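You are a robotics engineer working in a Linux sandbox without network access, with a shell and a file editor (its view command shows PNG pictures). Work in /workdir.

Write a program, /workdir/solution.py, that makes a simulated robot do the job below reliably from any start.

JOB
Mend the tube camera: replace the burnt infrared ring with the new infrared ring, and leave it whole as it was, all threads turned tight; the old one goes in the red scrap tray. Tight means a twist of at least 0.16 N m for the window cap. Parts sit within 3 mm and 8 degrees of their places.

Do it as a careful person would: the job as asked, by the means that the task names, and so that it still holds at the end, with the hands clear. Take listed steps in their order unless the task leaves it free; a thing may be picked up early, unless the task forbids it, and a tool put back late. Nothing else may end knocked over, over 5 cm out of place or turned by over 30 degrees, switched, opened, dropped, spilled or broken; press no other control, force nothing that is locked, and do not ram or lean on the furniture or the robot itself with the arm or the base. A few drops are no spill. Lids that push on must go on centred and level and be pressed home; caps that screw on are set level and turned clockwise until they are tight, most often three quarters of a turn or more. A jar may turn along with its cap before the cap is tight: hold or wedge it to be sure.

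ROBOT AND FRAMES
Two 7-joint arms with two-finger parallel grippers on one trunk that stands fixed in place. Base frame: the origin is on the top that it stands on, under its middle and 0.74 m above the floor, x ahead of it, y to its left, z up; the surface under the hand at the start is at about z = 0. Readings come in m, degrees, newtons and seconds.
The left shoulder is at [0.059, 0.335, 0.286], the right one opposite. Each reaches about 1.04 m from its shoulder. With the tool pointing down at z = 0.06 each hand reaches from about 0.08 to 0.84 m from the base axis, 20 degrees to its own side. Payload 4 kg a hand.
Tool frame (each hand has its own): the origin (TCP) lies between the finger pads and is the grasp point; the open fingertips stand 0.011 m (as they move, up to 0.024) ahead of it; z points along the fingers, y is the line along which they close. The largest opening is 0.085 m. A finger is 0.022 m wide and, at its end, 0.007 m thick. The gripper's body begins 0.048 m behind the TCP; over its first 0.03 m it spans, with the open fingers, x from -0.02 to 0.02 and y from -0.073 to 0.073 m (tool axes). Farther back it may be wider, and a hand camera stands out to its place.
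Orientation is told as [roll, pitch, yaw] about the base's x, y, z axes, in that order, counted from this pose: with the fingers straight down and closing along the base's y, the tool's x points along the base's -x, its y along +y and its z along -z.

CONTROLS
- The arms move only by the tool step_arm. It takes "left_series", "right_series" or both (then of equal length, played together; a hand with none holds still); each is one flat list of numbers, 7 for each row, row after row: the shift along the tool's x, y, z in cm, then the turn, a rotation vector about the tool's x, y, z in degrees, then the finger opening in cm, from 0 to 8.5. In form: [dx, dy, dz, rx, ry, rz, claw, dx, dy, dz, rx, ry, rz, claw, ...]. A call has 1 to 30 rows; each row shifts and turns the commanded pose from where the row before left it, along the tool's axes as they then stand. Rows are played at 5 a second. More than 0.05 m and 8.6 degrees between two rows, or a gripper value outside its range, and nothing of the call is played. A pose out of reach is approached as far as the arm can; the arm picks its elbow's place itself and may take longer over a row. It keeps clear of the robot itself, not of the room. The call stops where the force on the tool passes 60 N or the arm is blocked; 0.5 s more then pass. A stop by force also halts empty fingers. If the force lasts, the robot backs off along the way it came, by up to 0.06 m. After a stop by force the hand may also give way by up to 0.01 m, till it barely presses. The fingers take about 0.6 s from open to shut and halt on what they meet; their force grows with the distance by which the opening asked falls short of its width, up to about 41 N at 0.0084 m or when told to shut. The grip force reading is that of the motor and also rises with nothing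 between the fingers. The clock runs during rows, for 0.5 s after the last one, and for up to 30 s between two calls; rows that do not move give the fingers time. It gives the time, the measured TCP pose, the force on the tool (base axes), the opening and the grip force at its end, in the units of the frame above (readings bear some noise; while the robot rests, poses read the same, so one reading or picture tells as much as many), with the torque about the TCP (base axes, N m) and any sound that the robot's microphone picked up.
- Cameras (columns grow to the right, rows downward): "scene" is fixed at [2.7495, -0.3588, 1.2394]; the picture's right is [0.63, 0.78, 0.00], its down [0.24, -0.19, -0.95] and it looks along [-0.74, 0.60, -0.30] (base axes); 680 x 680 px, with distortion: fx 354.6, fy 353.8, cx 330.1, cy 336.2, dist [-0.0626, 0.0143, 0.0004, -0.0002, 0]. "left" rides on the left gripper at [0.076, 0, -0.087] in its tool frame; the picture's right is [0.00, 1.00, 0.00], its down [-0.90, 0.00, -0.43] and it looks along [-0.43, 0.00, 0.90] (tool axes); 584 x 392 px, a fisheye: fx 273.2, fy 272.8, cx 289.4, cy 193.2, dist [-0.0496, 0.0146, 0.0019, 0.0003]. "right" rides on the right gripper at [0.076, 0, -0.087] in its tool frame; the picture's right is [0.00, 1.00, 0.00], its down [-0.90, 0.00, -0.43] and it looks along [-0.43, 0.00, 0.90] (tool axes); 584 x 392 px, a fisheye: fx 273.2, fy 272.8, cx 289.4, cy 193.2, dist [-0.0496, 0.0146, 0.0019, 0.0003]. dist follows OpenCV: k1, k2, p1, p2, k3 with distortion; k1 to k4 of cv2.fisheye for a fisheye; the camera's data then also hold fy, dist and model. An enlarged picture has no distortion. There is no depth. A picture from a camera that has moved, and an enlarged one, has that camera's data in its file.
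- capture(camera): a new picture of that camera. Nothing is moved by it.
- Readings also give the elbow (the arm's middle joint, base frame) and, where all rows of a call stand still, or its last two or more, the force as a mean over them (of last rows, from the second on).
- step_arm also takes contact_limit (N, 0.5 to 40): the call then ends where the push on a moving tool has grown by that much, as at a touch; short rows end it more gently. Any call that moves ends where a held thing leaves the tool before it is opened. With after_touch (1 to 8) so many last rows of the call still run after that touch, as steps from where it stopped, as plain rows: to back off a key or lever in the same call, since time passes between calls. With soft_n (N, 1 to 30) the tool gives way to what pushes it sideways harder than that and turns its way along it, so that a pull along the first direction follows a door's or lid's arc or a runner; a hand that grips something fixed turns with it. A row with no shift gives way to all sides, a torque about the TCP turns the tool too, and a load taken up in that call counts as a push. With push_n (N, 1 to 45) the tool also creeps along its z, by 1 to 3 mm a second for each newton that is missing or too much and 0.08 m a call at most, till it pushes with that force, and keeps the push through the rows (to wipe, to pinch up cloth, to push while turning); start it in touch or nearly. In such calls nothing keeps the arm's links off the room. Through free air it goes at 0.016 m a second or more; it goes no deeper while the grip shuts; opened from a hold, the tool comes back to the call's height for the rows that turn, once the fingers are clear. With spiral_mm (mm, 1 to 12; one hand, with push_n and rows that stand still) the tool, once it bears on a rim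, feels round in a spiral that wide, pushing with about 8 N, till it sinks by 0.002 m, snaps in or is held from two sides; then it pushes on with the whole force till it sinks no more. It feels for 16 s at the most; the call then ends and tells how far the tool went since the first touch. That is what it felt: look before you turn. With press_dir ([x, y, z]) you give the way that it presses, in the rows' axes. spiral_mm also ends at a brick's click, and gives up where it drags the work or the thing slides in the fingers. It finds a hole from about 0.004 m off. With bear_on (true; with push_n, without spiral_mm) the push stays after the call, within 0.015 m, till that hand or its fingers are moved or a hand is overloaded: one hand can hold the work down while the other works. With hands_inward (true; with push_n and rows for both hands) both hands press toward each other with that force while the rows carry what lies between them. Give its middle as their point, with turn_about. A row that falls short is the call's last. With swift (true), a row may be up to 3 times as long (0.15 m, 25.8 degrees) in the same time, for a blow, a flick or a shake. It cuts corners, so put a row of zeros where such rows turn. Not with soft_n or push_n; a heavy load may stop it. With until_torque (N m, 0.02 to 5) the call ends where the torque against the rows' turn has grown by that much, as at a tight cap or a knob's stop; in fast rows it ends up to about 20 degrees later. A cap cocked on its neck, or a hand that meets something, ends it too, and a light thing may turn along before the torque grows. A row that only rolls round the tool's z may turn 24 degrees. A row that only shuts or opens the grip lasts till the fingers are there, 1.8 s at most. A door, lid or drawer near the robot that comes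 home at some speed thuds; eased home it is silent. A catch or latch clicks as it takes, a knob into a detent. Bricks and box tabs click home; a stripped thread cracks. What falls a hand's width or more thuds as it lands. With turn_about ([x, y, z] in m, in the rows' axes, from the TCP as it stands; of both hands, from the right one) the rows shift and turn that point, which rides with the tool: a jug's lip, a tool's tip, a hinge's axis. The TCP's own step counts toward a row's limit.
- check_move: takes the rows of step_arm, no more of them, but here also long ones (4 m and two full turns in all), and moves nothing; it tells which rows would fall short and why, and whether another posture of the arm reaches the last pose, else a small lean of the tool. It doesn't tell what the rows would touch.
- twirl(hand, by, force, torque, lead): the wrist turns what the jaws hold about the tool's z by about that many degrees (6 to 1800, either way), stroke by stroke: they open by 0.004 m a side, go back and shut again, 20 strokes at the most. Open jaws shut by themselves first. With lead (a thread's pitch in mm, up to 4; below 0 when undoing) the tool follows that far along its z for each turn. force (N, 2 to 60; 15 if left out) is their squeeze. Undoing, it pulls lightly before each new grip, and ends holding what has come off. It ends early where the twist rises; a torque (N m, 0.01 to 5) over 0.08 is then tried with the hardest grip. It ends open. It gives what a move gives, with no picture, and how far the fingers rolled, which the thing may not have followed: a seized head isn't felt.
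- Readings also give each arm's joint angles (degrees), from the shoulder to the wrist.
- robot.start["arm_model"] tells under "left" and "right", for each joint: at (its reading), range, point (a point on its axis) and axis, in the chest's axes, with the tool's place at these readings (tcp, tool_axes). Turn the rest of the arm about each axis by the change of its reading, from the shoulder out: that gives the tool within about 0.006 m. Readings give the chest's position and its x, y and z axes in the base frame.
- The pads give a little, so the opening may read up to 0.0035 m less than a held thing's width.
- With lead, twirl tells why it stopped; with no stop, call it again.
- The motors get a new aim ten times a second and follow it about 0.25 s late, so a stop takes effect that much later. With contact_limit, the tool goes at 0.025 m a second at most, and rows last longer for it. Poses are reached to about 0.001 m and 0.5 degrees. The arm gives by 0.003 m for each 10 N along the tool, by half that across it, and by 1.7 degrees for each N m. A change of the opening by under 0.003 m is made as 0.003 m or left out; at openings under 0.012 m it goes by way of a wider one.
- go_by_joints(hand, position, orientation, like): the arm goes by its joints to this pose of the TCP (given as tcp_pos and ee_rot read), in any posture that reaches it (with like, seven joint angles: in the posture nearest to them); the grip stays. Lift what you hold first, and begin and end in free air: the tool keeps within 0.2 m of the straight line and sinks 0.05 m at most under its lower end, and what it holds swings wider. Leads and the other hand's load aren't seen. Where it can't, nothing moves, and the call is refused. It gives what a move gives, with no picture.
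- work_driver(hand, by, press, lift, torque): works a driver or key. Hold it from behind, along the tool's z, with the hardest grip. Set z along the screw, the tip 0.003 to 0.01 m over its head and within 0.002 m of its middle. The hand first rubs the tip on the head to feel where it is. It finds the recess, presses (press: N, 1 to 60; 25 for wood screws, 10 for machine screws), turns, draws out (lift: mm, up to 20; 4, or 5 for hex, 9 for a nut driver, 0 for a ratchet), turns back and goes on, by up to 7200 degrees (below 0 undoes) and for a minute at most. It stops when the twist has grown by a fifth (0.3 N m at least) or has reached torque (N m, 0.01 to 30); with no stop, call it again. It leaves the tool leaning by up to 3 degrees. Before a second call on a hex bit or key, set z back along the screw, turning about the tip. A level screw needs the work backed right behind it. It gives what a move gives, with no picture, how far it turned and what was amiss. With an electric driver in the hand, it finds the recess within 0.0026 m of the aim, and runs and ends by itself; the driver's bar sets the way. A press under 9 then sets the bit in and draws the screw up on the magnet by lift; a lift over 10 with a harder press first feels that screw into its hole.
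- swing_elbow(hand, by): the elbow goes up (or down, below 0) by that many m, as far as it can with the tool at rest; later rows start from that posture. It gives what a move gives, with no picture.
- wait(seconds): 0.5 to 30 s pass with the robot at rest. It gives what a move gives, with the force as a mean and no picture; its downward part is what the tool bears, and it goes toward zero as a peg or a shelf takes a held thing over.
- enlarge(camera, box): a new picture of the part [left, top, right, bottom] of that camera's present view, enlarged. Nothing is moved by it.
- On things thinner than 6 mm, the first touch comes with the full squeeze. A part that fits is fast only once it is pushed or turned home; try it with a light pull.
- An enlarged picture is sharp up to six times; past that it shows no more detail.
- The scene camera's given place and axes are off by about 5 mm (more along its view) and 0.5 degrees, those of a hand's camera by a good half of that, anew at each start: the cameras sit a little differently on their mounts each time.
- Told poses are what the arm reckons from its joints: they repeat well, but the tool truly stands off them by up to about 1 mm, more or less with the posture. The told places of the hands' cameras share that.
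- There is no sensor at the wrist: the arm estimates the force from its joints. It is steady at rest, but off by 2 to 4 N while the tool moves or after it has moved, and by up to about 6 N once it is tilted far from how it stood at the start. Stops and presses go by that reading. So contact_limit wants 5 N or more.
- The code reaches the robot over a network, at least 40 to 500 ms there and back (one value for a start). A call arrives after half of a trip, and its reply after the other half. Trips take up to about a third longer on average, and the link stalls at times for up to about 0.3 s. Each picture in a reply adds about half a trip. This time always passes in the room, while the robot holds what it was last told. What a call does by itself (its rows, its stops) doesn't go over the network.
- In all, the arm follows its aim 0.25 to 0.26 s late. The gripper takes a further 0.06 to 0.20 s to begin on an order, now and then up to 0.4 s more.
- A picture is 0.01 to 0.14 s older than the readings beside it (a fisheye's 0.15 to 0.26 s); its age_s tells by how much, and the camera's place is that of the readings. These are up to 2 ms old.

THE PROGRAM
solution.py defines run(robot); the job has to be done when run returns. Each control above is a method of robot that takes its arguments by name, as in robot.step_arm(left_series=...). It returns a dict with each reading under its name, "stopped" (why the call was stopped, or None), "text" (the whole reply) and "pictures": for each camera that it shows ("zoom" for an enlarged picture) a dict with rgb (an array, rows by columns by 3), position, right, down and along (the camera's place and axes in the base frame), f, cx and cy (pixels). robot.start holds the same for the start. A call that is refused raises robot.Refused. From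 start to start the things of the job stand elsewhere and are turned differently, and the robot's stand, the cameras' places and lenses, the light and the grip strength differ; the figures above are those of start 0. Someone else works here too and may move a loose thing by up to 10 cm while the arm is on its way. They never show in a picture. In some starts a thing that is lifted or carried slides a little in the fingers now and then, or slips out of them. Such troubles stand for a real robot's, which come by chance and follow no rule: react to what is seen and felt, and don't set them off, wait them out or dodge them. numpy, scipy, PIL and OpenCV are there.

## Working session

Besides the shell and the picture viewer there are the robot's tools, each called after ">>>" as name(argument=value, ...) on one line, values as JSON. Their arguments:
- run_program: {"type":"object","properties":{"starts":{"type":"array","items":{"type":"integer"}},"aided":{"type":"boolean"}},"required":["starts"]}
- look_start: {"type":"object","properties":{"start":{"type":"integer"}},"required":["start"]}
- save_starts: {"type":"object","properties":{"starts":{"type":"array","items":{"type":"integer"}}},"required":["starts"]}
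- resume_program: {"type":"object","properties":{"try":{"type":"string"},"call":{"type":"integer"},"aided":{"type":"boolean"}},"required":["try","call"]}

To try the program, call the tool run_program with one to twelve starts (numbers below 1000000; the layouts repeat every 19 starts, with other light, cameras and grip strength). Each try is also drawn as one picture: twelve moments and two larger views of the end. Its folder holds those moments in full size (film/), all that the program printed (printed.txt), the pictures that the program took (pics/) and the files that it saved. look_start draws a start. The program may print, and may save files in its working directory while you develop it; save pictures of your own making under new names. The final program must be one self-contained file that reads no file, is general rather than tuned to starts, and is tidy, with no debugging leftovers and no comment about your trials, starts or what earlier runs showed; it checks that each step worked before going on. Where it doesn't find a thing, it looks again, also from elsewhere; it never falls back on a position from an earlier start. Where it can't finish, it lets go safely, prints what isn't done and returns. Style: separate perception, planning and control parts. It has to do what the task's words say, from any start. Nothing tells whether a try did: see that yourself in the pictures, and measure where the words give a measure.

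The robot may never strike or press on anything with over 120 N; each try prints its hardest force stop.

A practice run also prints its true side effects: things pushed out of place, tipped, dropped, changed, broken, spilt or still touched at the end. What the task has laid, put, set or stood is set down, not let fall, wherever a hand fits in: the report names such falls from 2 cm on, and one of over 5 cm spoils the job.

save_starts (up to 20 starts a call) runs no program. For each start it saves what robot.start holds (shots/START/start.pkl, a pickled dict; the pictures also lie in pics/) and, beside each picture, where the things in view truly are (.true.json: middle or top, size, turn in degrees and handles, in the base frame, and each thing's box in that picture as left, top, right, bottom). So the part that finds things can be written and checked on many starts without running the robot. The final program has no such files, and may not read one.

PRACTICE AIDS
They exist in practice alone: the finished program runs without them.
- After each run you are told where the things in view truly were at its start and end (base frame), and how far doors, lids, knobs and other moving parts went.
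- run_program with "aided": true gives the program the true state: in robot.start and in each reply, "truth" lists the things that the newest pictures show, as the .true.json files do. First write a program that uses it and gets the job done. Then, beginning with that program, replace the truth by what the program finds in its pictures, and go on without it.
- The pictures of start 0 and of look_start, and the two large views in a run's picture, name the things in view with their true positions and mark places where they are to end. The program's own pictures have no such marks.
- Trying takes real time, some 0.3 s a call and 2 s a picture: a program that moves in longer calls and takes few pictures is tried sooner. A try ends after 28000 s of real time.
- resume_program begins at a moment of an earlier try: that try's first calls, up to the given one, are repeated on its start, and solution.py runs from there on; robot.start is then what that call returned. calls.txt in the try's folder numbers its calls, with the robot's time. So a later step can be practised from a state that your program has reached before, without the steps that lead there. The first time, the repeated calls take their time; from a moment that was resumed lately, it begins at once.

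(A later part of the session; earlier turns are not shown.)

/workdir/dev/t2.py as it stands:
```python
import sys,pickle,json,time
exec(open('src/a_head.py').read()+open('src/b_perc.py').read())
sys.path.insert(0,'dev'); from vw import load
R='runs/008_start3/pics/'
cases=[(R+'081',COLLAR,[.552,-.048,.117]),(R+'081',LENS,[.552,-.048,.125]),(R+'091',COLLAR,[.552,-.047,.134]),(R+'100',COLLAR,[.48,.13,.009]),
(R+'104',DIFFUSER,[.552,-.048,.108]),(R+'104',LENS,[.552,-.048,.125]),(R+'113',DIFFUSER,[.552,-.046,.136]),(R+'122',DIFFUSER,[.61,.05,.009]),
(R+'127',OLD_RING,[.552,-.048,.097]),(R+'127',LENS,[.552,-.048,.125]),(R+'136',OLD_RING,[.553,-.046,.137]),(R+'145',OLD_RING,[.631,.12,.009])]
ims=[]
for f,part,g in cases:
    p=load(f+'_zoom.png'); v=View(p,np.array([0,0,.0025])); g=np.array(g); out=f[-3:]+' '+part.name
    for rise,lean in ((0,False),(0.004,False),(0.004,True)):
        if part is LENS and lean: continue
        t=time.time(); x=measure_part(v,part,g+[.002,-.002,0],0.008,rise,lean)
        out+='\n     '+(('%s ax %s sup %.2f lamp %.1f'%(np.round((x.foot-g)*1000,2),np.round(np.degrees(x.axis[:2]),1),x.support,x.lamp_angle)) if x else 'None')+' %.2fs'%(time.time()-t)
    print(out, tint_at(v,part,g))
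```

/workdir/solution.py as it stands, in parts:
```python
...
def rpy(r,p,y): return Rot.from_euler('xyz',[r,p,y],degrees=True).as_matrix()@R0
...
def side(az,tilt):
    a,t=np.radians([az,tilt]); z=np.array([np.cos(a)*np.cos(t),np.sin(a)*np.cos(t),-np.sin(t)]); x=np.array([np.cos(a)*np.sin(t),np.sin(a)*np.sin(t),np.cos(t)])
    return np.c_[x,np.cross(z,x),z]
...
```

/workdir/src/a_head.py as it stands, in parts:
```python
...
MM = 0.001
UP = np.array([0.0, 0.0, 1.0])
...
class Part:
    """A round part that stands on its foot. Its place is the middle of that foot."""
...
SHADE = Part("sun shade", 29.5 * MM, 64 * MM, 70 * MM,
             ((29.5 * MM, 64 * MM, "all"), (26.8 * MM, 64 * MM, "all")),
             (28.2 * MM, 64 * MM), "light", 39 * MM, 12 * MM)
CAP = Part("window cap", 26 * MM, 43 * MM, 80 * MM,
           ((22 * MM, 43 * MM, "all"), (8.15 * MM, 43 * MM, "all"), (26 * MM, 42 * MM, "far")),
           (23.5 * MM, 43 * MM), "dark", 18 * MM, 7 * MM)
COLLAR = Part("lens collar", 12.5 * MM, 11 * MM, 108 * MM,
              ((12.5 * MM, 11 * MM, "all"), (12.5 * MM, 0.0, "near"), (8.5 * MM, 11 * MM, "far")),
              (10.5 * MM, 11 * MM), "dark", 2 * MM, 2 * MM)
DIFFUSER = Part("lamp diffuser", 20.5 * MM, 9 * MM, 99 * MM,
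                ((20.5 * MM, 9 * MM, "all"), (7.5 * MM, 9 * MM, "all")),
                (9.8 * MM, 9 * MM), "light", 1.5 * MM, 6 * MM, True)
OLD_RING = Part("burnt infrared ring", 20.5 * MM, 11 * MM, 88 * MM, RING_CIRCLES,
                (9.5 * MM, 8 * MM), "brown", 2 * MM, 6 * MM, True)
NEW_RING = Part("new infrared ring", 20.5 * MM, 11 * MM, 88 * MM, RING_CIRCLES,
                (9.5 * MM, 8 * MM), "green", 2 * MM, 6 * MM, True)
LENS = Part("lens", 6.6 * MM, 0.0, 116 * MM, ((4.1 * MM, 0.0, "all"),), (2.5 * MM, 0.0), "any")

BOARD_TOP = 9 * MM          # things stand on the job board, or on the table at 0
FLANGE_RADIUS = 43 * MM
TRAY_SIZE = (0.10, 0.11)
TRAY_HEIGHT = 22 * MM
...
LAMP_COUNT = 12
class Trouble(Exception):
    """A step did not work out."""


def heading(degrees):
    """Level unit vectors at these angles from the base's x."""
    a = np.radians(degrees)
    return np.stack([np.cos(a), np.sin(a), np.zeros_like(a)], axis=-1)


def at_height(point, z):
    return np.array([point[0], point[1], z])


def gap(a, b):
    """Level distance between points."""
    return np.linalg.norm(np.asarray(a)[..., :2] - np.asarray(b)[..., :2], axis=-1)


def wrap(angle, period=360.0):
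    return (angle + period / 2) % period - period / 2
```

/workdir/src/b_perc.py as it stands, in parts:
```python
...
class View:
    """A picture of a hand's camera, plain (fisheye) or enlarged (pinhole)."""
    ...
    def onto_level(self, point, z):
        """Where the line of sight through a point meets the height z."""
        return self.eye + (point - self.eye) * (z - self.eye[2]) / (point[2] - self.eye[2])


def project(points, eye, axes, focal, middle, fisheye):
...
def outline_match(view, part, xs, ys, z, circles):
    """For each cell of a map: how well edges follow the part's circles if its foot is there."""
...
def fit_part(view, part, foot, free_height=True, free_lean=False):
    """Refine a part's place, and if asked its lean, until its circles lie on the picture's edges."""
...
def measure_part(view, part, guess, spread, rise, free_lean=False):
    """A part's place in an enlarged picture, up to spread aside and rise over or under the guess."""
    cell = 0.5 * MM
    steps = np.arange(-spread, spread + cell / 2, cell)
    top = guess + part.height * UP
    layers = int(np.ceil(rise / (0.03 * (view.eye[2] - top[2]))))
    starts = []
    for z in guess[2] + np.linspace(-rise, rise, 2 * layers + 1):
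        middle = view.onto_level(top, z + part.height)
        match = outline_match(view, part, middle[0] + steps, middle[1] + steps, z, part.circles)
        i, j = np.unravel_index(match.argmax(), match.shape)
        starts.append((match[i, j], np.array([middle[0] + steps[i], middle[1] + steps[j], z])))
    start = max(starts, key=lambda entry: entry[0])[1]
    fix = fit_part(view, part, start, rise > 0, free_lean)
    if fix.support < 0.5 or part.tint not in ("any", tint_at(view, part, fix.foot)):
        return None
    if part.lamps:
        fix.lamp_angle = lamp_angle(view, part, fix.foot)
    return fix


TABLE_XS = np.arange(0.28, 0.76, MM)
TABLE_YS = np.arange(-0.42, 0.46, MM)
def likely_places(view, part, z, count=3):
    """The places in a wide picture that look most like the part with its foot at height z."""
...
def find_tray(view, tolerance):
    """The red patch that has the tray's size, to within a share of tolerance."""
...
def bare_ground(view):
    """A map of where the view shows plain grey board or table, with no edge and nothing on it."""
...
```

```bash
cd /workdir; python3 - <<'E'
import re
s=open('src/a_head.py').read()
s=s.replace('''BOARD_TOP = 9 * MM ''','''TUBE = Part("tube camera", 43 * MM, 134 * MM, 0.0, (), (), "any")

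BODY_WIDTH = 51 * MM        # of the tube camera, where it is held
BODY_GRIP_HEIGHT = 47 * MM
THREAD_PITCH = 1.5 * MM
THREAD_LENGTH = 4.5 * MM
BOARD_TOP = 9 * MM ''').replace('FLANGE_RADIUS = 43 * MM\n','').replace('"any")\n\nTUBE','"any")\nTUBE')
s=s.replace('''    """A step did not work out."""
''','''    """A step did not work out."""


class Slipped(Trouble):
    """The part that was carried has left the fingers."""
''')
open('src/a_head.py','w').write(s)
s=open('src/b_perc.py').read()
old=s[s.index('    starts = []\n'):s.index('    if fix.support < 0.5 or')]
new='''    fits = []
    for z in guess[2] + np.linspace(-rise, rise, 2 * layers + 1):
        middle = view.onto_level(top, z + part.height)
        match = outline_match(view, part, middle[0] + steps, middle[1] + steps, z, part.circles)
        i, j = np.unravel_index(match.argmax(), match.shape)
        start = np.array([middle[0] + steps[i], middle[1] + steps[j], z])
        fits.append(fit_part(view, part, start, rise > 0))
    fix = max(fits, key=lambda fit: fit.support)
    if free_lean:
        leaning = max((fit_part(view, part, fit.foot, True, True) for fit in fits), key=lambda fit: fit.support)
        fix = leaning if leaning.support > fix.support + 0.08 else fix
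'''
s=s.replace(old,new)
s+='''

class Eye:
    """The camera of a hand."""

    def __init__(self, hand):
        self.hand = hand
        picture = hand.robot.start["pictures"][hand.side]
        self.size = np.array(picture["rgb"].shape[1::-1])
        self.model = View(picture)
        self.offset = hand.measured_axes.T @ (self.model.eye - hand.position)
        self.axes = self.model.axes @ hand.measured_axes
        self.mount_error = np.zeros(3)      # in the tool's axes

    def take(self, control, key, **arguments):
        self.hand.call("wait", seconds=0.5)
        self.hand.call(control, camera=self.hand.side, **arguments)
        return View(self.hand.reply["pictures"][key], self.hand.measured_axes @ self.mount_error)

    def wide(self):
        return self.take("capture", self.hand.side)

    def close(self, middle, radius):
        """An enlarged view of a level disc, or None if that is out of sight."""
        tool = self.hand.measured_axes
        rim = middle + radius * heading(np.arange(0, 360, 30))
        pixels = np.array(project(rim, self.hand.position + tool @ self.offset, self.axes @ tool.T,
                                  self.model.focal, self.model.middle, self.model.fisheye))
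        centre = (pixels.min(axis=1) + pixels.max(axis=1)) / 2
        if np.any(centre < 0) or np.any(centre > self.size):
            return None
        half = np.clip(np.ptp(pixels, axis=1).max() / 2, 48, self.size.min() / 2)
        centre = np.clip(centre, half, self.size - half)
        return self.take("enlarge", "zoom", box=[int(v) for v in (*(centre - half), *(centre + half))])

    def measure(self, part, guess, spread, rise, free_lean=False):
        view = self.close(guess + part.height * UP, part.radius + spread + rise)
        return view and measure_part(view, part, guess, spread, rise, free_lean)
'''
open('src/b_perc.py','w').write(s)
E
cat > src/c_plan.py <<'E'


# =============================================================================
# Planning
# =============================================================================

FULL_OPENING = 85 * MM
WORK_YAW = 90.0             # at the tube camera: the hand's camera looks past the holding hand
YAWS = np.arange(-30.0, 291.0, 10.0)
WRIST_HEIGHT = 0.31         # over the TCP, with the fingers down
WRIST_REACH = 0.725         # from the shoulder
VIEWPOINTS = (((0.47, 0.05, 0.30), 0.0), ((0.58, 0.08, 0.28), 180.0), ((0.55, 0.27, 0.28), 180.0),
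              ((0.52, 0.20, 0.26), 270.0), ((0.50, -0.06, 0.26), 180.0), ((0.46, 0.0, 0.26), 90.0))


def fingertip_reach(opening):
    """How far the fingertips stand ahead of the TCP; they swing forward as they shut."""
    swing = np.sqrt(57.1 ** 2 - (37.6 - (FULL_OPENING - opening) / MM / 2) ** 2) - 43
    return (11 + 0.922 * swing) * MM


def hang(part):
    """How far a held part's foot is under the TCP."""
    return part.bite + fingertip_reach(2 * part.radius)


def wide_opening(part):
    return min(2 * part.radius + 16 * MM, FULL_OPENING)


def downward(yaw):
    """The tool's axes with the fingers straight down."""
    return np.column_stack([-heading(yaw), heading(yaw + 90), -UP])


def sideways():
    """The tool's axes for holding the body: fingers along the base's y and a little down, camera on top."""
    fingers = np.array([0.0, np.cos(np.radians(8)), -np.sin(np.radians(8))])
    closing = np.array([1.0, 0.0, 0.0])
    return np.column_stack([np.cross(closing, fingers), closing, fingers])


def hand_discs(opening):
    """A downward hand as upright cylinders: rows of tool x, tool y, radius, lower end over the TCP."""
    finger = [(opening / 2 + 0.005, 0.0125, -fingertip_reach(opening)), (opening / 2 + 0.016, 0.019, -0.005),
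              (0.052, 0.022, 0.03)]
    return np.array([(0.0, sign * y, radius, low) for sign in (-1, 1) for y, radius, low in finger]
                    + [(0.0, 0.0, 0.03, 0.048), (0.0, 0.0, 0.048, 0.075), (0.085, 0.0, 0.028, 0.065),
                       (0.06, 0.0, 0.05, 0.12), (-0.05, 0.0, 0.025, 0.09)])


def clearance(tcp, yaw, opening, obstacles):
    """The least level gap between a downward hand and obstacles: rows of x, y, radius, top."""
    discs = hand_discs(opening)
    places = tcp + discs[:, :2] @ downward(yaw)[:, :2].T
    gaps = gap(places[:, None], obstacles[None]) - discs[:, 2:3] - obstacles[:, 2]
    return np.min(gaps, where=obstacles[:, 3] + 4 * MM > tcp[2] + discs[:, 3:4], initial=1.0)


def gap_to_way(points, start, end):
    """Level distance of points from the straight way between two places."""
    way = (end - start)[:2]
    share = np.clip((points[:, :2] - start[:2]) @ way / max(way @ way, 1e-9), 0, 1)
    return gap(points, start[:2] + share[:, None] * way)


class Scene:
    """What is known of the bench, and the choices that follow from it."""

    def __init__(self, shoulder):
        self.shoulder = shoulder
        self.tube = None                    # the middle of its foot
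        self.tube_held = False
        self.built_in = [OLD_RING, DIFFUSER, COLLAR, CAP, SHADE]
        self.loose = {}                     # part: the middle of its foot
        self.tray = None
        self.bare = np.zeros((len(TABLE_XS), len(TABLE_YS)), bool)

    def seat(self, part):
        return self.tube + part.seat * UP

    def tube_top(self):
        return self.tube[2] + max(part.seat + part.height for part in [LENS, *self.built_in])

    def tube_obstacles(self):
        """The tube camera and the hand that holds it."""
        if self.tube is None:
            return []
        x, y, z = self.tube
        rows = [(x, y, TUBE.radius, z + 0.01), (x, y, SHADE.radius, self.tube_top())]
        if self.tube_held:
            rows += [(x + aside, y - back, radius, z + top) for aside, back, radius, top in (
                (-0.035, 0.0, 0.02, 0.065), (0.035, 0.0, 0.02, 0.065), (-0.05, 0.04, 0.028, 0.075),
                (0.05, 0.04, 0.028, 0.075), (0.0, 0.105, 0.035, 0.16), (0.0, 0.11, 0.06, 0.11),
                (0.0, 0.19, 0.06, 0.15), (0.0, 0.28, 0.07, 0.18))]
        return rows

    def part_obstacles(self, but=None):
        return [(*foot[:2], part.radius, foot[2] + part.height) for part, foot in self.loose.items() if part is not but]

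    def tray_obstacles(self):
        if self.tray is None:
            return []
        shares = np.linspace(-0.5, 0.5, 9)
        rim = [(a, b) for a in shares for b in shares if 0.5 in (abs(a), abs(b))]
        sides = heading(self.tray.turn + np.array([90, 0])) * np.array(TRAY_SIZE)[:, None]
        return [(x, y, 2 * MM, z) for x, y, z in self.tray.middle + np.array(rim) @ sides]

    def obstacles(self, but=None):
        """Everything that a hand has to keep clear of, with the leaflet at the near end of the bench."""
        leaflet = [(TABLE_XS[0], y, 0.03, 0.1) for y in np.arange(-0.36, 0.37, 0.04)]
        return np.array(self.tube_obstacles() + self.part_obstacles(but) + self.tray_obstacles() + leaflet)

    def in_reach(self, tcp):
        return np.linalg.norm(tcp + WRIST_HEIGHT * UP - self.shoulder, axis=-1) <= WRIST_REACH

    def workable(self, foot):
        """Whether the working hand reaches all that it has to over a tube camera that stands there."""
        return self.in_reach(foot + (TUBE.height + hang(SHADE) + 5 * MM) * UP)

    def nearest_in_reach(self, tcp):
        inward = at_height(self.shoulder - tcp, 0.0) / gap(self.shoulder, tcp)
        return next(point for point in tcp + np.arange(0, 0.5, 0.005)[:, None] * inward if self.in_reach(point))

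    def safe_height(self, start, end):
        """The height over which fingers and load pass clear of everything between two places."""
        obstacles = np.array(self.tube_obstacles()).reshape(-1, 4)
        near = gap_to_way(obstacles, start, end) < obstacles[:, 2] + 0.06
        loose_top = BOARD_TOP + (TUBE.height if self.tube is None else SHADE.height)
        return np.max(obstacles[near, 3], initial=loose_top) + 12 * MM

    def best_yaw(self, part, foot, preferred, bumps=()):
        """The yaw nearest to the preferred one at which the open hand has room round a part."""
        obstacles = np.vstack([self.obstacles(but=part), *bumps])
        tcp = foot + hang(part) * UP
        return max(YAWS, key=lambda yaw: min(clearance(tcp, yaw, wide_opening(part), obstacles), 15 * MM)
                   - 3 * MM * abs(yaw - preferred) / 180)

    def free_spot(self, part):
        """The place on bare, even ground that is nearest to the tube camera and leaves room for the hand."""
        room = cv2.distanceTransform(np.pad(self.bare, 1).astype(np.uint8), cv2.DIST_L2, 5)[1:-1, 1:-1] * MM
        i, j = (8 * np.argwhere(room[::8, ::8] > part.radius + 8 * MM)).T
        spots = np.column_stack([TABLE_XS[i], TABLE_YS[j], np.full(len(i), BOARD_TOP)])
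        spots = spots[self.workable(spots - 0.01 * heading(135)) & (spots[:, 0] > TABLE_XS[0] + 0.13)]
        if len(spots) == 0:
            raise Trouble(f"there is no free place for the {part.name}")
        things = self.part_obstacles(but=part) + ([] if part is TUBE else self.tube_obstacles())
        wanted = [0.055 if max(top, part.height) > 0.04 else 0.035 for *_, top in things]
        wanted += [0.035] * len(self.tray_obstacles())
        obstacles = np.array(things + self.tray_obstacles())
        spare = (gap(spots[:, None], obstacles[None]) - obstacles[:, 2] - part.radius - wanted).min(axis=1)
        return spots[np.argmax(20 * np.minimum(spare, 0) - gap(spots, self.tube))]

    def rule_out(self, spot, radius):
        x, y = np.meshgrid(TABLE_XS, TABLE_YS, indexing="ij")
        self.bare &= np.hypot(x - spot[0], y - spot[1]) > radius

    def in_tray(self, point):
        inside = np.abs(heading(self.tray.turn + np.array([90, 0])) @ (point - self.tray.middle))
        return bool(np.all(inside < np.array(TRAY_SIZE) / 2 - OLD_RING.radius / 2))
E
cat > src/d_ctrl.py <<'E'


# =============================================================================
# Control
# =============================================================================

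TOUCH_FORCE = 6.0           # N
GIVE = 0.3 * MM             # of the arm along the tool, for each newton


class Hand:
    """An arm with its gripper. Rows are steps from the pose last told, so it keeps track of that aim."""

    def __init__(self, robot, side):
        self.robot, self.side, self.reply = robot, side, robot.start
        self.aim, self.axes = self.position, self.measured_axes
        self.opening = min(self.width, FULL_OPENING)
        self.load = None

    def reading(self, name):
        return np.array(self.reply[f"{self.side}_{name}"])

    @property
    def position(self):
        return self.reading("tcp_pos")

    @property
    def measured_axes(self):
        return Rotation.from_euler("xyz", self.reading("ee_rot"), degrees=True).as_matrix() @ downward(0.0)

    @property
    def width(self):
        return float(self.reading("grip_width"))

    @property
    def force(self):
        return self.reading("ft_force")

    def call(self, control, **arguments):
        self.reply = getattr(self.robot, control)(**arguments)
        return self.reply["stopped"]

    def track(self):
        """Draw the aim toward the readings: a little, or all the way if it is clearly off."""
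        loaded = np.linalg.norm(self.force) > TOUCH_FORCE
        give = self.axes @ (self.axes.T @ self.force * [0.5, 0.5, 1.0]) * GIVE
        shift = self.position - (give if loaded else 0.0) - self.aim
        turn = Rotation.from_matrix(self.measured_axes @ self.axes.T).as_rotvec(degrees=True)
        share = 0.0 if loaded else 0.25
        self.aim = self.aim + shift * (1.0 if np.linalg.norm(shift) > 2.5 * MM else share)
        turn = turn * (1.0 if np.linalg.norm(turn) > 1.5 else share)
        self.axes = Rotation.from_rotvec(turn, degrees=True).as_matrix() @ self.axes

    def play(self, rows, **options):
        series = [float(value) for row in rows for value in (*row, self.opening * 100)]
        return self.call("step_arm", **{f"{self.side}_series": series}, **options)

    def move(self, position, axes=None, step=0.04, **options):
        """Go straight to a pose. Returns why the move was stopped, or None."""
        shift = position - self.aim
        turn = Rotation.from_matrix(self.axes.T @ (self.axes if axes is None else axes)).as_rotvec(degrees=True)
        count = int(np.ceil(max(np.linalg.norm(shift) / step, np.linalg.norm(turn) / 8, 1)))
        stopped = None
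        for first in range(0, count, 30):
            rows = []
            for _ in range(min(30, count - first)):
                rows.append([*(self.axes.T @ shift / count * 100), *(turn / count)])
                self.aim = self.aim + shift / count
                self.axes = self.axes @ Rotation.from_rotvec(turn / count, degrees=True).as_matrix()
            stopped = self.play(rows, **options)
            if stopped:
                self.aim = self.aim + shift * ((self.position - self.aim) @ shift) / max(shift @ shift, 1e-12)
                break
        self.track()
        if self.load and not self.holds():
            part, self.load = self.load, None
            raise Slipped(f"the {part.name} slipped out of the fingers")
        return stopped

    def glide(self, position, axes=None, step=0.04):
        """A move through free air."""
        stopped = self.move(position, axes, step)
        if stopped or np.linalg.norm(self.position - position) > 8 * MM:
            raise Trouble(f"the {self.side} hand fell short of its goal ({stopped})")

    def feel(self, position, step=3 * MM):
        """Go slowly toward a position, up to a touch. Returns whether it touched."""
        return self.move(position, step=step, contact_limit=TOUCH_FORCE) is not None

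    def grip(self, opening):
        self.opening = opening
        self.play([[0] * 6] * 3)

    def holds(self):
        return self.reading("grasp_force") > 1.0 and self.width > 0.015

    def release(self, opening):
        self.load = None
        self.grip(opening)


class Worker(Hand):
    """The left hand, which works from above."""

    def __init__(self, robot):
        super().__init__(robot, "left")

    @property
    def yaw(self):
        """Counted on through whole turns, by the last joint."""
        rough = 145 - self.reading("joint angles")[6]
        return rough + wrap(np.degrees(np.arctan2(-self.axes[1, 0], -self.axes[0, 0])) - rough)

    @property
    def droop(self):
        """How far the fingers, or what they hold, reach under the TCP."""
        return hang(self.load) + 5 * MM if self.load else fingertip_reach(self.opening)

    def go(self, position, yaw):
        start, start_yaw = self.aim, self.yaw
        legs = int(abs(yaw - start_yaw) // 170) + 1
        for share in np.arange(1, legs + 1) / legs:
            self.glide(start + share * (position - start), downward(start_yaw + share * (yaw - start_yaw)))

    def push(self, force):
        """Press along the fingers with that force, then ease off. Returns whether something snapped in."""
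        self.play([[0] * 6] * 15, push_n=force)
        snapped = "snap" in self.reply["text"]
        self.track()
        self.move(at_height(self.aim, self.position[2]), step=3 * MM)
        return snapped

    def twirl(self, by, **options):
        """Turn the held cap along its thread. Returns why that ended, or None if it is to go on."""
        stopped = self.call("twirl", hand=self.side, by=by, lead=float(np.sign(by) * THREAD_PITCH / MM), **options)
        self.track()
        self.opening = min(self.width, FULL_OPENING)
        return stopped


class Holder(Hand):
    """The right hand, which holds the tube camera's body from the side."""

    STANDBY = np.array([0.44, -0.36, 0.28])

    def __init__(self, robot):
        super().__init__(robot, "right")

    def stand_by(self):
        self.glide(self.STANDBY, downward(-90.0))

    def place_for(self, tube, back=0.0, up=0.0):
        return tube + np.array([0.0, -4 * MM - back, BODY_GRIP_HEIGHT + up])

    def withdraw(self):
        """Open, and go back and up, clear of the body."""
        self.release(FULL_OPENING)
        self.move(self.aim + np.array([0.0, -0.08, 5 * MM]), step=0.015)
        self.move(self.aim + np.array([0.0, -0.06, 0.09]))
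E
cat > src/e_job.py <<'E'


# =============================================================================
# The job
# =============================================================================

TRIES = 5
LOOK_HEIGHT = 45 * MM       # of the TCP over a part that is looked at
CAP_TORQUE = 0.28           # N m


class Job:
    def __init__(self, robot):
        self.worker, self.holder = Worker(robot), Holder(robot)
        self.eye = Eye(self.worker)
        shoulder = np.add(robot.start["chest position"], robot.start["arm_model"]["left"]["point"][1])
        self.scene = Scene(shoulder)
        self.tube_home = None       # where the tube camera stood, if it had to be brought nearer
        self.lamp_angle = 0.0       # of the lamps in the tube camera
        self.yaws = {}              # at which loose parts were set down

    def steps(self):
        return [("find the tube camera, the new ring and the tray", self.survey),
                ("take hold of the tube camera", self.hold_tube),
                ("measure the tube camera", self.calibrate),
                ("take off the sun shade", lambda: self.remove(SHADE)),
                ("unscrew the window cap", lambda: self.remove(CAP)),
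                ("take off the lens collar", lambda: self.remove(COLLAR)),
                ("take off the lamp diffuser", lambda: self.remove(DIFFUSER)),
                ("lay the burnt ring in the scrap tray", self.scrap_old_ring),
                ("fit the new ring", lambda: self.install(NEW_RING)),
                ("fit the lamp diffuser", lambda: self.install(DIFFUSER)),
                ("fit the lens collar", lambda: self.install(COLLAR)),
                ("screw the window cap tight", lambda: self.install(CAP)),
                ("press on the sun shade", lambda: self.install(SHADE)),
                ("leave the tube camera in its place", self.leave_tube)]

    # ---- getting about and finding things -----------------------------------

    def fly(self, position, yaw, opening=None):
        """Take the working hand to a pose, over whatever stands near the way. Returns whether it got there."""
        worker = self.worker
        height = max(self.scene.safe_height(worker.aim, position) + worker.droop, position[2])
        if worker.aim[2] < height - 5 * MM:
            worker.glide(at_height(worker.aim, height))
        worker.opening = worker.opening if opening is None else opening
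        worker.go(at_height(position, height), yaw)
        return height < position[2] + MM or not worker.feel(position, step=5 * MM)

    def views(self):
        """Wide pictures of the bench, from one viewpoint after another."""
        for position, yaw in VIEWPOINTS:
            self.fly(self.scene.nearest_in_reach(np.array(position)), yaw, None if self.worker.load else FULL_OPENING)
            yield self.eye.wide()

    def spot_part(self, view, part, z):
        """Where a wide picture shows a part, as confirmed by an enlarged one; or None."""
        for _, foot in likely_places(view, part, z):
            fix = self.eye.measure(part, foot, 10 * MM, 8 * MM)
            if fix and abs(fix.foot[2] - z) < 20 * MM:
                return fix.foot
        return None

    def spot_tube(self, view):
        shade = self.spot_part(view, SHADE, BOARD_TOP + SHADE.seat)
        return None if shade is None else at_height(shade, BOARD_TOP)

    def survey(self):
        scene = self.scene
        self.holder.stand_by()
        ring = None
        for count, view in enumerate(self.views(), 1):
            scene.bare |= bare_ground(view)
            scene.tray = find_tray(view, 0.3) or scene.tray
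            scene.tube = self.spot_tube(view) if scene.tube is None else scene.tube
            ring = self.spot_part(view, NEW_RING, BOARD_TOP) if ring is None else ring
            if count >= 2 and scene.tray and scene.tube is not None and ring is not None:
                scene.loose[NEW_RING] = ring
                return
        raise Trouble("not all of them are in sight")

    def search(self, part):
        """Find a loose part that is not where it was thought to be."""
        for view in self.views():
            foot = self.spot_part(view, part, BOARD_TOP / 2)
            if foot is not None:
                self.scene.loose[part] = foot
                return
        raise Trouble(f"the {part.name} is nowhere to be seen")

    # ---- the tube camera's body ---------------------------------------------

    def tube_has_moved(self):
        """Look at the tube camera again and note its place."""
        scene, before = self.scene, self.scene.tube
        fix = self.eye.measure(SHADE, scene.seat(SHADE), 12 * MM, 8 * MM)
        if fix:
            scene.tube = at_height(fix.foot, before[2])
        else:
            scene.tube = next((tube for tube in map(self.spot_tube, self.views()) if tube is not None), None)
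        if scene.tube is None:
            raise Trouble("the tube camera is nowhere to be seen")
        return fix is None or gap(scene.tube, before) > 8 * MM

    def watch_tube(self):
        self.fly(self.scene.nearest_in_reach(self.scene.tube + np.array([-0.03, 0.04, 0.24])), 180.0)

    def grip_body(self):
        """One approach of the holding hand, watched from above. Returns whether it holds the body."""
        scene, holder = self.scene, self.holder
        self.watch_tube()
        self.tube_has_moved()
        holder.glide(holder.place_for(scene.tube, 0.16, 0.11), sideways())
        if self.tube_has_moved():
            return False
        for back, up in ((0.075, 5 * MM), (0.0, 0.0)):
            if holder.feel(holder.place_for(scene.tube, back, up), step=5 * MM) or self.tube_has_moved():
                holder.withdraw()
                return False
        holder.grip(0.0)
        if abs(holder.width - BODY_WIDTH) > 4 * MM:
            holder.withdraw()
            return False
        scene.tube_held = True
        return True

    def carry_tube(self, spot):
        scene, holder = self.scene, self.holder
        low = np.array(scene.part_obstacles() + scene.tray_obstacles())
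        near = gap_to_way(low, scene.tube, spot) < low[:, 2] + TUBE.radius + 5 * MM
        lift = np.max(low[near, 3], initial=BOARD_TOP) + 8 * MM - scene.tube[2]
        start = holder.aim
        holder.glide(start + lift * UP, step=4 * MM)
        holder.glide(start + at_height(spot - scene.tube, lift), step=0.012)
        holder.feel(at_height(holder.aim, BODY_GRIP_HEIGHT - 5 * MM))
        scene.tube = at_height(spot, scene.tube[2] + holder.position[2] - start[2])

    def hold_tube(self):
        if not any(self.grip_body() for _ in range(TRIES)):
            raise Trouble("the right hand did not get hold of its body")
        if not self.scene.workable(self.scene.tube):
            self.tube_home = self.scene.tube
            self.carry_tube(self.scene.free_spot(TUBE))
        self.holder.move(self.holder.aim - 1.5 * MM * UP)

    def calibrate(self):
        """Find the true axis and height of the tube camera, and with them the error of the camera's mount.

        That error cancels between looks from opposite sides; the height is felt with the fingertips.
        """
        scene, worker = self.scene, self.worker
        feet = []
        for yaw in (WORK_YAW + 180, WORK_YAW):
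            self.fly(scene.seat(SHADE) + (SHADE.height + LOOK_HEIGHT) * UP, yaw, FULL_OPENING)
            fix = self.eye.measure(SHADE, scene.seat(SHADE), 12 * MM, 8 * MM)
            if fix is None:
                raise Trouble("the sun shade's rim does not show")
            feet.append(fix.foot)
        scene.tube = np.mean(feet, axis=0) - SHADE.seat * UP
        foot = at_height(scene.tube, self.feel_top(SHADE) - SHADE.height)
        self.eye.mount_error += downward(WORK_YAW).T @ (foot - at_height(feet[1], np.mean(feet, axis=0)[2]))
        scene.tube = foot - SHADE.seat * UP

    def feel_top(self, part):
        """The height at which the fingertips touch the top of a part on the tube camera."""
        worker = self.worker
        opening = max(2 * part.radius - 10 * MM, 16 * MM)
        top = self.scene.seat(part) + (part.height + fingertip_reach(opening)) * UP
        self.fly(at_height(top, max(worker.aim[2], top[2] + 12 * MM)), worker.yaw, opening)
        if not worker.feel(top - 10 * MM * UP):
            raise Trouble(f"the fingertips did not meet the {part.name}")
        return worker.position[2] - fingertip_reach(opening)

    def find_axis(self):
        """Note where the tube camera's axis now is, by its topmost round mark."""
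        scene = self.scene
        mark = next((part for part in (SHADE, CAP) if part in scene.built_in), LENS)
        fix = self.eye.measure(mark, scene.seat(mark), 8 * MM, 0.0)
        if fix:
            scene.tube = at_height(fix.foot, scene.tube[2])
        return fix is not None

    def leave_tube(self):
        self.fly(self.scene.nearest_in_reach(self.scene.tube + np.array([-0.08, 0.15, 0.27])), WORK_YAW, FULL_OPENING)
        if self.tube_home is not None:
            self.carry_tube(self.tube_home)
        self.holder.withdraw()
        self.scene.tube_held = False

    # ---- taking and setting down parts --------------------------------------

    def grasp(self, part, foot, on_ground=False):
        """Come down round a part and shut the fingers. Returns whether they hold it."""
        worker = self.worker
        worker.glide(at_height(foot, worker.aim[2]))
        if on_ground and part.bite < 5 * MM:
            tips = foot + fingertip_reach(worker.opening) * UP
            if not worker.feel(tips - 5 * MM * UP) or worker.position[2] > tips[2] + 4 * MM:
                return False
            worker.move(foot + (worker.position[2] - tips[2] + hang(part)) * UP)
        elif worker.feel(foot + hang(part) * UP):
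            return False
        worker.grip(2 * part.radius - part.squeeze)
        if worker.holds() and abs(worker.width - 2 * part.radius + MM) < 3 * MM:
            worker.load = part
            return True
        worker.release(wide_opening(part))
        return False

    def pick_up(self, part):
        """Take a loose part, wherever it now is."""
        scene, worker = self.scene, self.worker
        bumps = []
        for _ in range(2 * TRIES):
            if part not in scene.loose:
                self.search(part)
            place = scene.loose[part]
            yaw = scene.best_yaw(part, place, self.yaws.get(part, WORK_YAW), bumps)
            self.fly(place + (part.height + LOOK_HEIGHT) * UP, yaw, wide_opening(part))
            fix = self.eye.measure(part, place, 12 * MM, 6 * MM)
            if fix is None:
                del scene.loose[part]
                continue
            scene.loose[part] = fix.foot
            if gap(fix.foot, place) > 8 * MM:
                continue
            if self.grasp(part, fix.foot, on_ground=True):
                del scene.loose[part]
                worker.glide(worker.aim + 15 * MM * UP, step=8 * MM)
                return
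            bumps += [(*(place + sign * worker.opening / 2 * heading(yaw + 90))[:2], 5 * MM, place[2] + 0.02)
                      for sign in (-1, 1)]
        raise Trouble(f"the {part.name} could not be picked up")

    def set_down(self, part, spot, yaw, levels):
        """Lower the held part till it stands, and let go if that is at one of the levels. Returns whether it did."""
        worker = self.worker
        if not self.fly(at_height(spot, max(levels) + hang(part) + 25 * MM), yaw):
            return False
        held = self.eye.measure(part, worker.position - hang(part) * UP, 8 * MM, 6 * MM, free_lean=True)
        offset = held.foot - worker.position if held else -hang(part) * UP
        touched = worker.feel(at_height(worker.aim, min(levels) - offset[2] - 6 * MM))
        foot = worker.position + offset
        if not touched or foot[2] > max(levels) + 5 * MM:
            return False
        worker.release(wide_opening(part) - 4 * MM)
        worker.glide(at_height(worker.aim, foot[2] + part.height + LOOK_HEIGHT), step=0.02)
        self.scene.loose[part], self.yaws[part] = foot, yaw
        return True

    def park(self, part):
        scene = self.scene
        for _ in range(TRIES):
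            spot = scene.free_spot(part)
            if self.set_down(part, spot, scene.best_yaw(part, spot, WORK_YAW), (0.0, BOARD_TOP)):
                return
            scene.rule_out(spot, 0.04)
        raise Trouble(f"the {part.name} could not be set down")

    # ---- taking the tube camera apart ---------------------------------------

    def inspect(self, part):
        """Look at the tube camera from close above. Returns the part's place on it, or None."""
        scene = self.scene
        top = max(scene.tube_top(), scene.seat(part)[2] + part.height)
        self.fly(at_height(scene.tube, top + LOOK_HEIGHT), WORK_YAW, wide_opening(part))
        return self.eye.measure(part, scene.seat(part), 8 * MM, 6 * MM)

    def pull_shade(self):
        """Pull it out of its catch while the other hand bears down on the body."""
        worker, holder = self.worker, self.holder
        worker.grip(0.0)
        holder.move(holder.aim - 4 * MM * UP, step=2 * MM)
        try:
            worker.move(worker.aim + 25 * MM * UP, step=1.5 * MM)
        finally:
            holder.move(holder.aim + 4 * MM * UP, step=2 * MM)

    def unscrew_cap(self):
        worker = self.worker
        for _ in range(TRIES):
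            if "come off" in (worker.twirl(-1080, force=30) or ""):
                worker.grip(2 * CAP.radius - CAP.squeeze)
                return
        worker.release(wide_opening(CAP))
        raise Trouble("the window cap does not come off its thread")

    def take_off(self, part):
        """Take the topmost part off the tube camera."""
        scene, worker = self.scene, self.worker
        for _ in range(TRIES):
            fix = self.inspect(part)
            if fix is None or not self.find_axis():
                continue
            if part is OLD_RING:
                self.lamp_angle = fix.lamp_angle
            if not self.grasp(part, scene.seat(part)):
                continue
            if part is SHADE:
                self.pull_shade()
            if part is CAP:
                self.unscrew_cap()
            scene.built_in.remove(part)
            worker.glide(at_height(worker.aim, scene.tube_top() + hang(part) + 10 * MM), step=6 * MM)
            return
        raise Trouble(f"the {part.name} could not be taken off")

    def find_slipped(self, part):
        """A part that slipped has fallen back on the tube camera, or lies somewhere on the bench."""
        scene = self.scene
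        if part not in scene.built_in:
            scene.built_in.append(part)
        if self.inspect(part) is None:
            scene.built_in.remove(part)
            self.search(part)

    def remove(self, part):
        for _ in range(TRIES):
            try:
                self.take_off(part)
                self.park(part)
            except Slipped:
                self.find_slipped(part)
            if part in self.scene.loose:
                return
        raise Trouble(f"the {part.name} keeps slipping")

    def look_at_tray(self):
        """Note where the tray is, as seen from straight above."""
        scene = self.scene
        for _ in range(TRIES):
            before = scene.tray.middle
            self.fly(scene.nearest_in_reach(at_height(before + 0.07 * heading(WORK_YAW), 0.16)), WORK_YAW)
            tray = find_tray(self.eye.wide(), 0.2)
            scene.tray = tray or next(filter(None, (find_tray(view, 0.3) for view in self.views())), scene.tray)
            if tray and gap(tray.middle, before) < 0.025:
                return
        raise Trouble("the scrap tray is nowhere to be seen")

    def lay_in_tray(self):
        scene = self.scene
        for _ in range(TRIES):
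            self.look_at_tray()
            spot = at_height(scene.tray.middle, BOARD_TOP + 4 * MM)
            yaw = scene.best_yaw(OLD_RING, spot, WORK_YAW + wrap(scene.tray.turn, 180))
            if self.set_down(OLD_RING, spot, yaw, (4 * MM, spot[2])):
                return
        raise Trouble("the burnt ring could not be laid in the tray")

    def scrap_old_ring(self):
        scene = self.scene
        for _ in range(TRIES):
            try:
                if OLD_RING in scene.built_in:
                    self.take_off(OLD_RING)
                else:
                    self.pick_up(OLD_RING)
                self.lay_in_tray()
                fix = self.eye.measure(OLD_RING, scene.loose[OLD_RING], 12 * MM, 6 * MM, free_lean=True)
                if fix is None:
                    self.search(OLD_RING)
            except Slipped:
                self.find_slipped(OLD_RING)
            if OLD_RING in scene.loose:
                self.look_at_tray()
                if scene.in_tray(scene.loose[OLD_RING]):
                    return
        raise Trouble("the burnt ring does not lie in the tray")

    # ---- building it up again -----------------------------------------------

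    def slide_on(self, part):
        """Line the held part up with the tube camera and lower it till it bears. Returns whether it went in."""
        scene, worker = self.scene, self.worker
        beside = at_height(scene.tube + 0.06 * heading(WORK_YAW), scene.tube_top() + hang(part) + 17 * MM)
        self.fly(beside, WORK_YAW)
        if not self.find_axis():
            return False
        held = self.eye.measure(part, worker.position - hang(part) * UP, 8 * MM, 6 * MM, free_lean=True)
        if held is None:
            return False
        grip = worker.measured_axes.T @ (held.foot - worker.position)
        turn = wrap(self.lamp_angle - held.lamp_angle, 360 / LAMP_COUNT) if part.lamps else 0.0
        upright = Rotation.from_rotvec(np.cross(held.axis, UP)).as_matrix()
        axes = Rotation.from_euler("z", turn, degrees=True).as_matrix() @ upright @ downward(WORK_YAW)
        over = at_height(scene.tube, scene.tube_top() + 8 * MM) - axes @ grip
        worker.glide(at_height(over, max(over[2], worker.aim[2])), axes)
        seated = scene.seat(part) - axes @ grip
        worker.feel(seated - 2 * MM * UP)
        return worker.position[2] < seated[2] + 3 * MM + (THREAD_LENGTH if part is CAP else 0.0)

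    def tighten_cap(self):
        worker = self.worker
        worker.load = None
        for _ in range(TRIES):
            if "torque asked" in (worker.twirl(1500, force=20, torque=CAP_TORQUE) or ""):
                worker.release(wide_opening(CAP))
                return
        raise Trouble("the window cap does not come tight")

    def press_shade(self):
        worker = self.worker
        worker.push(25)
        worker.release(wide_opening(SHADE))

    def install(self, part):
        scene, worker = self.scene, self.worker
        for _ in range(TRIES):
            try:
                if worker.load is None:
                    self.pick_up(part)
                if not self.slide_on(part):
                    continue
                if part is CAP:
                    self.tighten_cap()
                elif part is SHADE:
                    self.press_shade()
                else:
                    worker.release(wide_opening(part))
                scene.built_in.append(part)
            except Slipped:
                self.find_slipped(part)
            if part in scene.built_in:
                fix = self.inspect(part)
                if fix and abs(fix.foot[2] - scene.seat(part)[2]) < 2 * MM:
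                    return
                raise Trouble(f"the {part.name} is not on its seat")
        raise Trouble(f"the {part.name} does not go on")

    # ---- giving up ----------------------------------------------------------

    def let_go(self):
        """Set down what the working hand holds, and take both hands away."""
        worker = self.worker
        if worker.load:
            self.park(worker.load)
        worker.release(FULL_OPENING if worker.width > 0.06 else worker.width + 0.016)
        worker.move(at_height(worker.aim, max(worker.aim[2], 0.22)))
        if self.scene.tube_held:
            self.leave_tube()


def run(robot):
    job = Job(robot)
    steps = job.steps()
    for number, (name, step) in enumerate(steps):
        try:
            step()
        except (Trouble, robot.Refused) as trouble:
            print(f"Could not {name}: {trouble}.")
            print("Not done: " + "; ".join(name for name, _ in steps[number:]) + ".")
            try:
                job.let_go()
            except (Trouble, robot.Refused) as second:
                print(f"The hands could not be cleared: {second}.")
            return
    print("The tube camera is mended and the burnt ring lies in the scrap tray.")
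E
cat > dev/patch.py <<'E'


# ---------------- DEV PATCH ----------------
import time as _time
np.set_printoptions(precision=4, suppress=True, linewidth=200)
_N=[0]; _TRUTH={}
_call=Hand.call
def _logcall(self, control, **a):
    st=_call(self, control, **a); _N[0]+=1; r=self.reply
    for t in r.get('truth',[]) or []:
        if 'centre' in t: _TRUTH[t['name']]=(t,_N[0])
    if control in('step_arm','twirl'):
        k={x:y for x,y in a.items() if not x.endswith('series') and x!='hand'}
        n=len(a.get(self.side+'_series',[]))//7
        heard=[l for l in r['text'].split('\n') if 'heard' in l or 'rolled' in l]
        print('   #%d t%.0f %s %s n%d %s p%s r%s F%s Tz%.2f w%.1f g%.1f j7 %.0f %s %s'%(_N[0],r['time'],self.side[0],control[:4],n,k or '',self.position,self.reading('ee_rot'),self.force,self.reading('ft_torque')[2],self.width*1000,self.reading('grasp_force'),self.reading('joint angles')[6],('STOP '+st[:200]) if st else '',heard or ''))
    return st
Hand.call=_logcall
_meas=Eye.measure
def _logmeas(self, part, guess, spread, rise, free_lean=False):
    f=_meas(self, part, guess, spread, rise, free_lean)
    name='tube camera' if part is LENS else part.name; s=''
    if name in _TRUTH and _TRUTH[name][1]==_N[0]:
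        t=_TRUTH[name][0]; tf=np.array([*t['centre'][:2],t['foot_top_z'][1 if part is LENS else 0]])
        s=' true %s yaw %s tilt %s'%(tf,t['yaw'],t['tilt'])+(' ERR %s'%np.round((f.foot-tf)*1000,1) if f else '')
    print('  #%d MEAS %s guess %s -> %s%s'%(_N[0],part.name,guess,('%s lean %s sup %.2f lamp %.1f'%(f.foot,np.round(np.degrees(f.axis[:2]),1),f.support,f.lamp_angle)) if f else 'NONE',s))
    return f
Eye.measure=_logmeas
def _wrap(cls,name):
    fn=getattr(cls,name)
    def g(self,*a,**k):
        d=' '.join(x.name if isinstance(x,Part) else str(x) for x in a if not isinstance(x,(View,list)))
        print('>',name,d)
        try: r=fn(self,*a,**k)
        except Trouble as e: print('<',name,'RAISED',type(e).__name__,e); raise
        if r is not None and not isinstance(r,Fix): print('<',name,r)
        return r
    setattr(cls,name,g)
for _n in [n for n in vars(Job) if callable(getattr(Job,n)) and n not in('__init__','steps','fly','views','inspect','find_axis','spot_tube','tube_has_moved')]: _wrap(Job,_n)
for _n in ('free_spot','best_yaw'): _wrap(Scene,_n)
_cal=Job.calibrate
def _c(self):
    _cal(self); print('MOUNT',self.eye.mount_error*1000,'tube',self.scene.tube)
Job.calibrate=_c
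_run=run
def run(robot):
    t=_time.time(); _run(robot); print('REAL %.0f s, calls %d'%(_time.time()-t,_N[0]))
E
cat > build.sh <<'E'
#!/bin/sh
cd /workdir; cat src/a_head.py src/b_perc.py src/c_plan.py src/d_ctrl.py src/e_job.py > solution.py
for p in "$@"; do cat dev/$p.py >> solution.py; done
python3 -m py_compile solution.py && wc -l solution.py
E
chmod +x build.sh; ./build.sh patch; python3 dev/t2.py | head -60; python3 -c "
exec(open('solution.py').read()); print(sideways())
import sys; sys.path.insert(0,'dev'); from base import side, rpy; print(side(90,8)); print(rpy(0,0,30)-downward(30.))"
```

```text
1196 solution.py
081 lens collar
     [1.46 0.12 0.  ] ax [0. 0.] sup 0.94 lamp 0.0 0.03s
     [ 1.18  0.11 -0.54] ax [0. 0.] sup 0.95 lamp 0.0 0.05s
     [ 1.18  0.11 -0.54] ax [0. 0.] sup 0.95 lamp 0.0 0.07s dark
081 lens
     [1.27 0.09 0.  ] ax [0. 0.] sup 1.00 lamp 0.0 0.02s
     [-1.45  0.06 -5.12] ax [0. 0.] sup 1.00 lamp 0.0 0.02s dark
091 lens collar
     [ 1.29 -0.14  0.  ] ax [0. 0.] sup 0.92 lamp 0.0 0.03s
     [ 1.16 -0.14 -0.18] ax [0. 0.] sup 0.92 lamp 0.0 0.10s
     [ 1.16 -0.14 -0.18] ax [0. 0.] sup 0.92 lamp 0.0 0.13s dark
100 lens collar
     [ 1.29 -0.44  0.  ] ax [0. 0.] sup 0.94 lamp 0.0 0.02s
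     [ 0.98 -0.44 -0.66] ax [0. 0.] sup 0.94 lamp 0.0 0.05s
     [ 0.98 -0.44 -0.66] ax [0. 0.] sup 0.94 lamp 0.0 0.08s dark
104 lamp diffuser
     [ 1.1  -0.14  0.  ] ax [0. 0.] sup 0.89 lamp 5.6 0.02s
     [ 1.2  -0.14  0.19] ax [0. 0.] sup 0.89 lamp 5.6 0.04s
     [ 1.2  -0.14  0.19] ax [0. 0.] sup 0.89 lamp 5.6 0.07s light
104 lens
     [ 0.88 -0.25  0.  ] ax [0. 0.] sup 1.00 lamp 0.0 0.01s
     [-1.31 -0.25 -4.09] ax [0. 0.] sup 1.00 lamp 0.0 0.03s dark
113 lamp diffuser
     [ 1.27 -0.68  0.  ] ax [0. 0.] sup 0.89 lamp 5.9 0.02s
     [ 0.64 -0.71 -0.88] ax [0. 0.] sup 0.90 lamp 5.9 0.08s
     [ 0.64 -0.71 -0.88] ax [0. 0.] sup 0.90 lamp 5.9 0.12s light
122 lamp diffuser
     [ 0.58 -0.02  0.  ] ax [0. 0.] sup 1.00 lamp 5.7 0.01s
     [ 0.47 -0.02 -0.22] ax [0. 0.] sup 1.00 lamp 5.7 0.05s
     [ 0.47 -0.02 -0.22] ax [0. 0.] sup 1.00 lamp 5.7 0.07s light
127 burnt infrared ring
     [ 1.3  -0.31  0.  ] ax [0. 0.] sup 0.79 lamp 4.8 0.02s
     [ 1.27 -0.32 -0.05] ax [0. 0.] sup 0.79 lamp 4.8 0.06s
     [ 1.27 -0.32 -0.05] ax [0. 0.] sup 0.79 lamp 4.8 0.11s brown
127 lens
     [ 1.2  -0.29  0.  ] ax [0. 0.] sup 1.00 lamp 0.0 0.01s
     [-1.1  -0.35 -4.4 ] ax [0. 0.] sup 1.00 lamp 0.0 0.03s dark
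136 burnt infrared ring
     [ 0.83 -0.55  0.  ] ax [0. 0.] sup 0.87 lamp 4.5 0.02s
     [ 0.73 -0.55 -0.14] ax [0. 0.] sup 0.89 lamp 4.5 0.08s
     [ 0.73 -0.55 -0.14] ax [0. 0.] sup 0.89 lamp 4.5 0.12s brown
145 burnt infrared ring
     [ 0.34 -0.29  0.  ] ax [0. 0.] sup 0.98 lamp 5.2 0.02s
     [ 0.53 -0.29  0.38] ax [0. 0.] sup 0.97 lamp 5.2 0.05s
     [ 0.53 -0.29  0.38] ax [0. 0.] sup 0.97 lamp 5.2 0.08s brown
[[-0.      1.      0.    ]
 [ 0.1392  0.      0.9903]
 [ 0.9903  0.     -0.1392]]
[[ 0.      1.      0.    ]
 [ 0.1392 -0.      0.9903]
 [ 0.9903 -0.     -0.1392]]
[[ 0. -0.  0.]
 [ 0.  0.  0.]
 [ 0.  0.  0.]]
```

>>> run_program(starts=[3], aided=true)

```text
start 3: the program crashed; ended at 6 s after 4 calls; force stops 0; side effects: none; picture: runs/013_start3/film.png
truly, at the start (base frame, m): tube camera middle [0.552, -0.047, 0.067], turned 38.0 degrees; new infrared ring middle [0.536, 0.107, 0.015], turned 73.0 degrees; window cap middle [0.552, -0.047, 0.111], turned 38.0 degrees; sun shade middle [0.552, -0.047, 0.111], turned 38.0 degrees; red scrap tray top [0.545, 0.198, 0.013], turned 90.0 degrees; red scrap tray middle [0.545, 0.198, 0.02], turned 90.0 degrees; tube camera leaflet middle [0.218, -0.019, 0.133], turned 90.0 degrees; grey job board middle [0.515, -0.03, 0.005], turned 90.0 degrees
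truly, at the end (base frame, m): tube camera middle [0.552, -0.047, 0.067], turned 38.0 degrees; new infrared ring middle [0.536, 0.107, 0.015], turned 73.0 degrees; window cap middle [0.552, -0.047, 0.111], turned 38.0 degrees; sun shade middle [0.552, -0.047, 0.111], turned 38.0 degrees; red scrap tray top [0.545, 0.198, 0.013], turned 90.0 degrees; grey job board middle [0.515, -0.03, 0.005], turned 90.0 degrees; red scrap tray middle [0.545, 0.198, 0.02], turned 90.0 degrees; tube camera leaflet middle [0.218, -0.019, 0.133], turned 90.0 degrees; orange t-shirt middle [0.189, -0.519, 0.046], its own corners (two of the hem, then the upper outer ends) [[0.145, -0.618, 0.002], [0.165, -0.585, 0.001], [0.229, -0.615, 0.03], [0.214, -0.616, 0.004]], the middle of its top edge [0.211, -0.46, 0.078], 12% lying open
> survey 
   #1 t3 r step n12  p[ 0.4397 -0.3606  0.2794] r[ -0.1  -0.2 -90.3] F[ 1.5  0.  -1.3] Tz0.04 w85.1 g0.0 j7 84  
   #2 t5 l step n4  p[0.4703 0.0501 0.2995] r[0. 0. 0.] F[-1.2 -0.6  1.1] Tz0.05 w85.1 g0.0 j7 133  
Traceback (most recent call last):
  File "solution.py", line 1196, in run
    t=_time.time(); _run(robot); print('REAL %.0f s, calls %d'%(_time.time()-t,_N[0]))
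                    ~~~~^^^^^^^
  File "solution.py", line 1140, in run
    step()
    ~~~~^^
  File "solution.py", line 1183, in g
    try: r=fn(self,*a,**k)
           ~~^^^^^^^^^^^^^
  File "solution.py", line 764, in survey
    for count, view in enumerate(self.views(), 1):
                       ~~~~~~~~~^^^^^^^^^^^^^^^^^
  File "solution.py", line 746, in views
    yield self.eye.wide()
          ~~~~~~~~~~~~~^^
  File "solution.py", line 356, in wide
    return self.take("capture", self.hand.side)
           ~~~~~~~~~^^^^^^^^^^^^^^^^^^^^^^^^^^^
  File "solution.py", line 353, in take
    return View(self.hand.reply["pictures"][key], self.hand.measured_axes @ self.mount_error)
                                                  ^^^^^^^^^^^^^^^^^^^^^^^
  File "solution.py", line 562, in measured_axes
    return Rotation.from_euler("xyz", self.reading("ee_rot"), degrees=True).as_matrix() @ downward(0.0)
                                      ~~~~~~~~~~~~^^^^^^^^^^
  File "solution.py", line 554, in reading
    return np.array(self.reply[f"{self.side}_{name}"])
                    ~~~~~~~~~~^^^^^^^^^^^^^^^^^^^^^^^
KeyError: 'left_ee_rot'
```

```bash
cd /workdir; python3 - <<'E'
s=open('src/b_perc.py').read()
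s=s.replace('''        self.hand.call(control, camera=self.hand.side, **arguments)
        return View(self.hand.reply["pictures"][key], self.hand.measured_axes @ self.mount_error)''','''        picture = self.hand.call_camera(control, **arguments)[key]
        return View(picture, self.hand.measured_axes @ self.mount_error)''')
open('src/b_perc.py','w').write(s)
s=open('src/d_ctrl.py').read()
s=s.replace('''    def track(self):''','''    def call_camera(self, control, **arguments):
        return getattr(self.robot, control)(camera=self.side, **arguments)["pictures"]

    def track(self):''')
open('src/d_ctrl.py','w').write(s)
s=open('dev/patch.py').read()
s=s.replace('''_meas=Eye.measure''','''def _logcam(self, control, **a):
    r=getattr(self.robot, control)(camera=self.side, **a); _N[0]+=1
    for t in r.get('truth',[]) or []:
        if 'centre' in t: _TRUTH[t['name']]=(t,_N[0])
    if control=='capture': print('  #%d capture'%_N[0])
    return r['pictures']
Hand.call_camera=_logcam
_meas=Eye.measure''')
open('dev/patch.py','w').write(s)
E
./build.sh patch
```

```text
1206 solution.py
```

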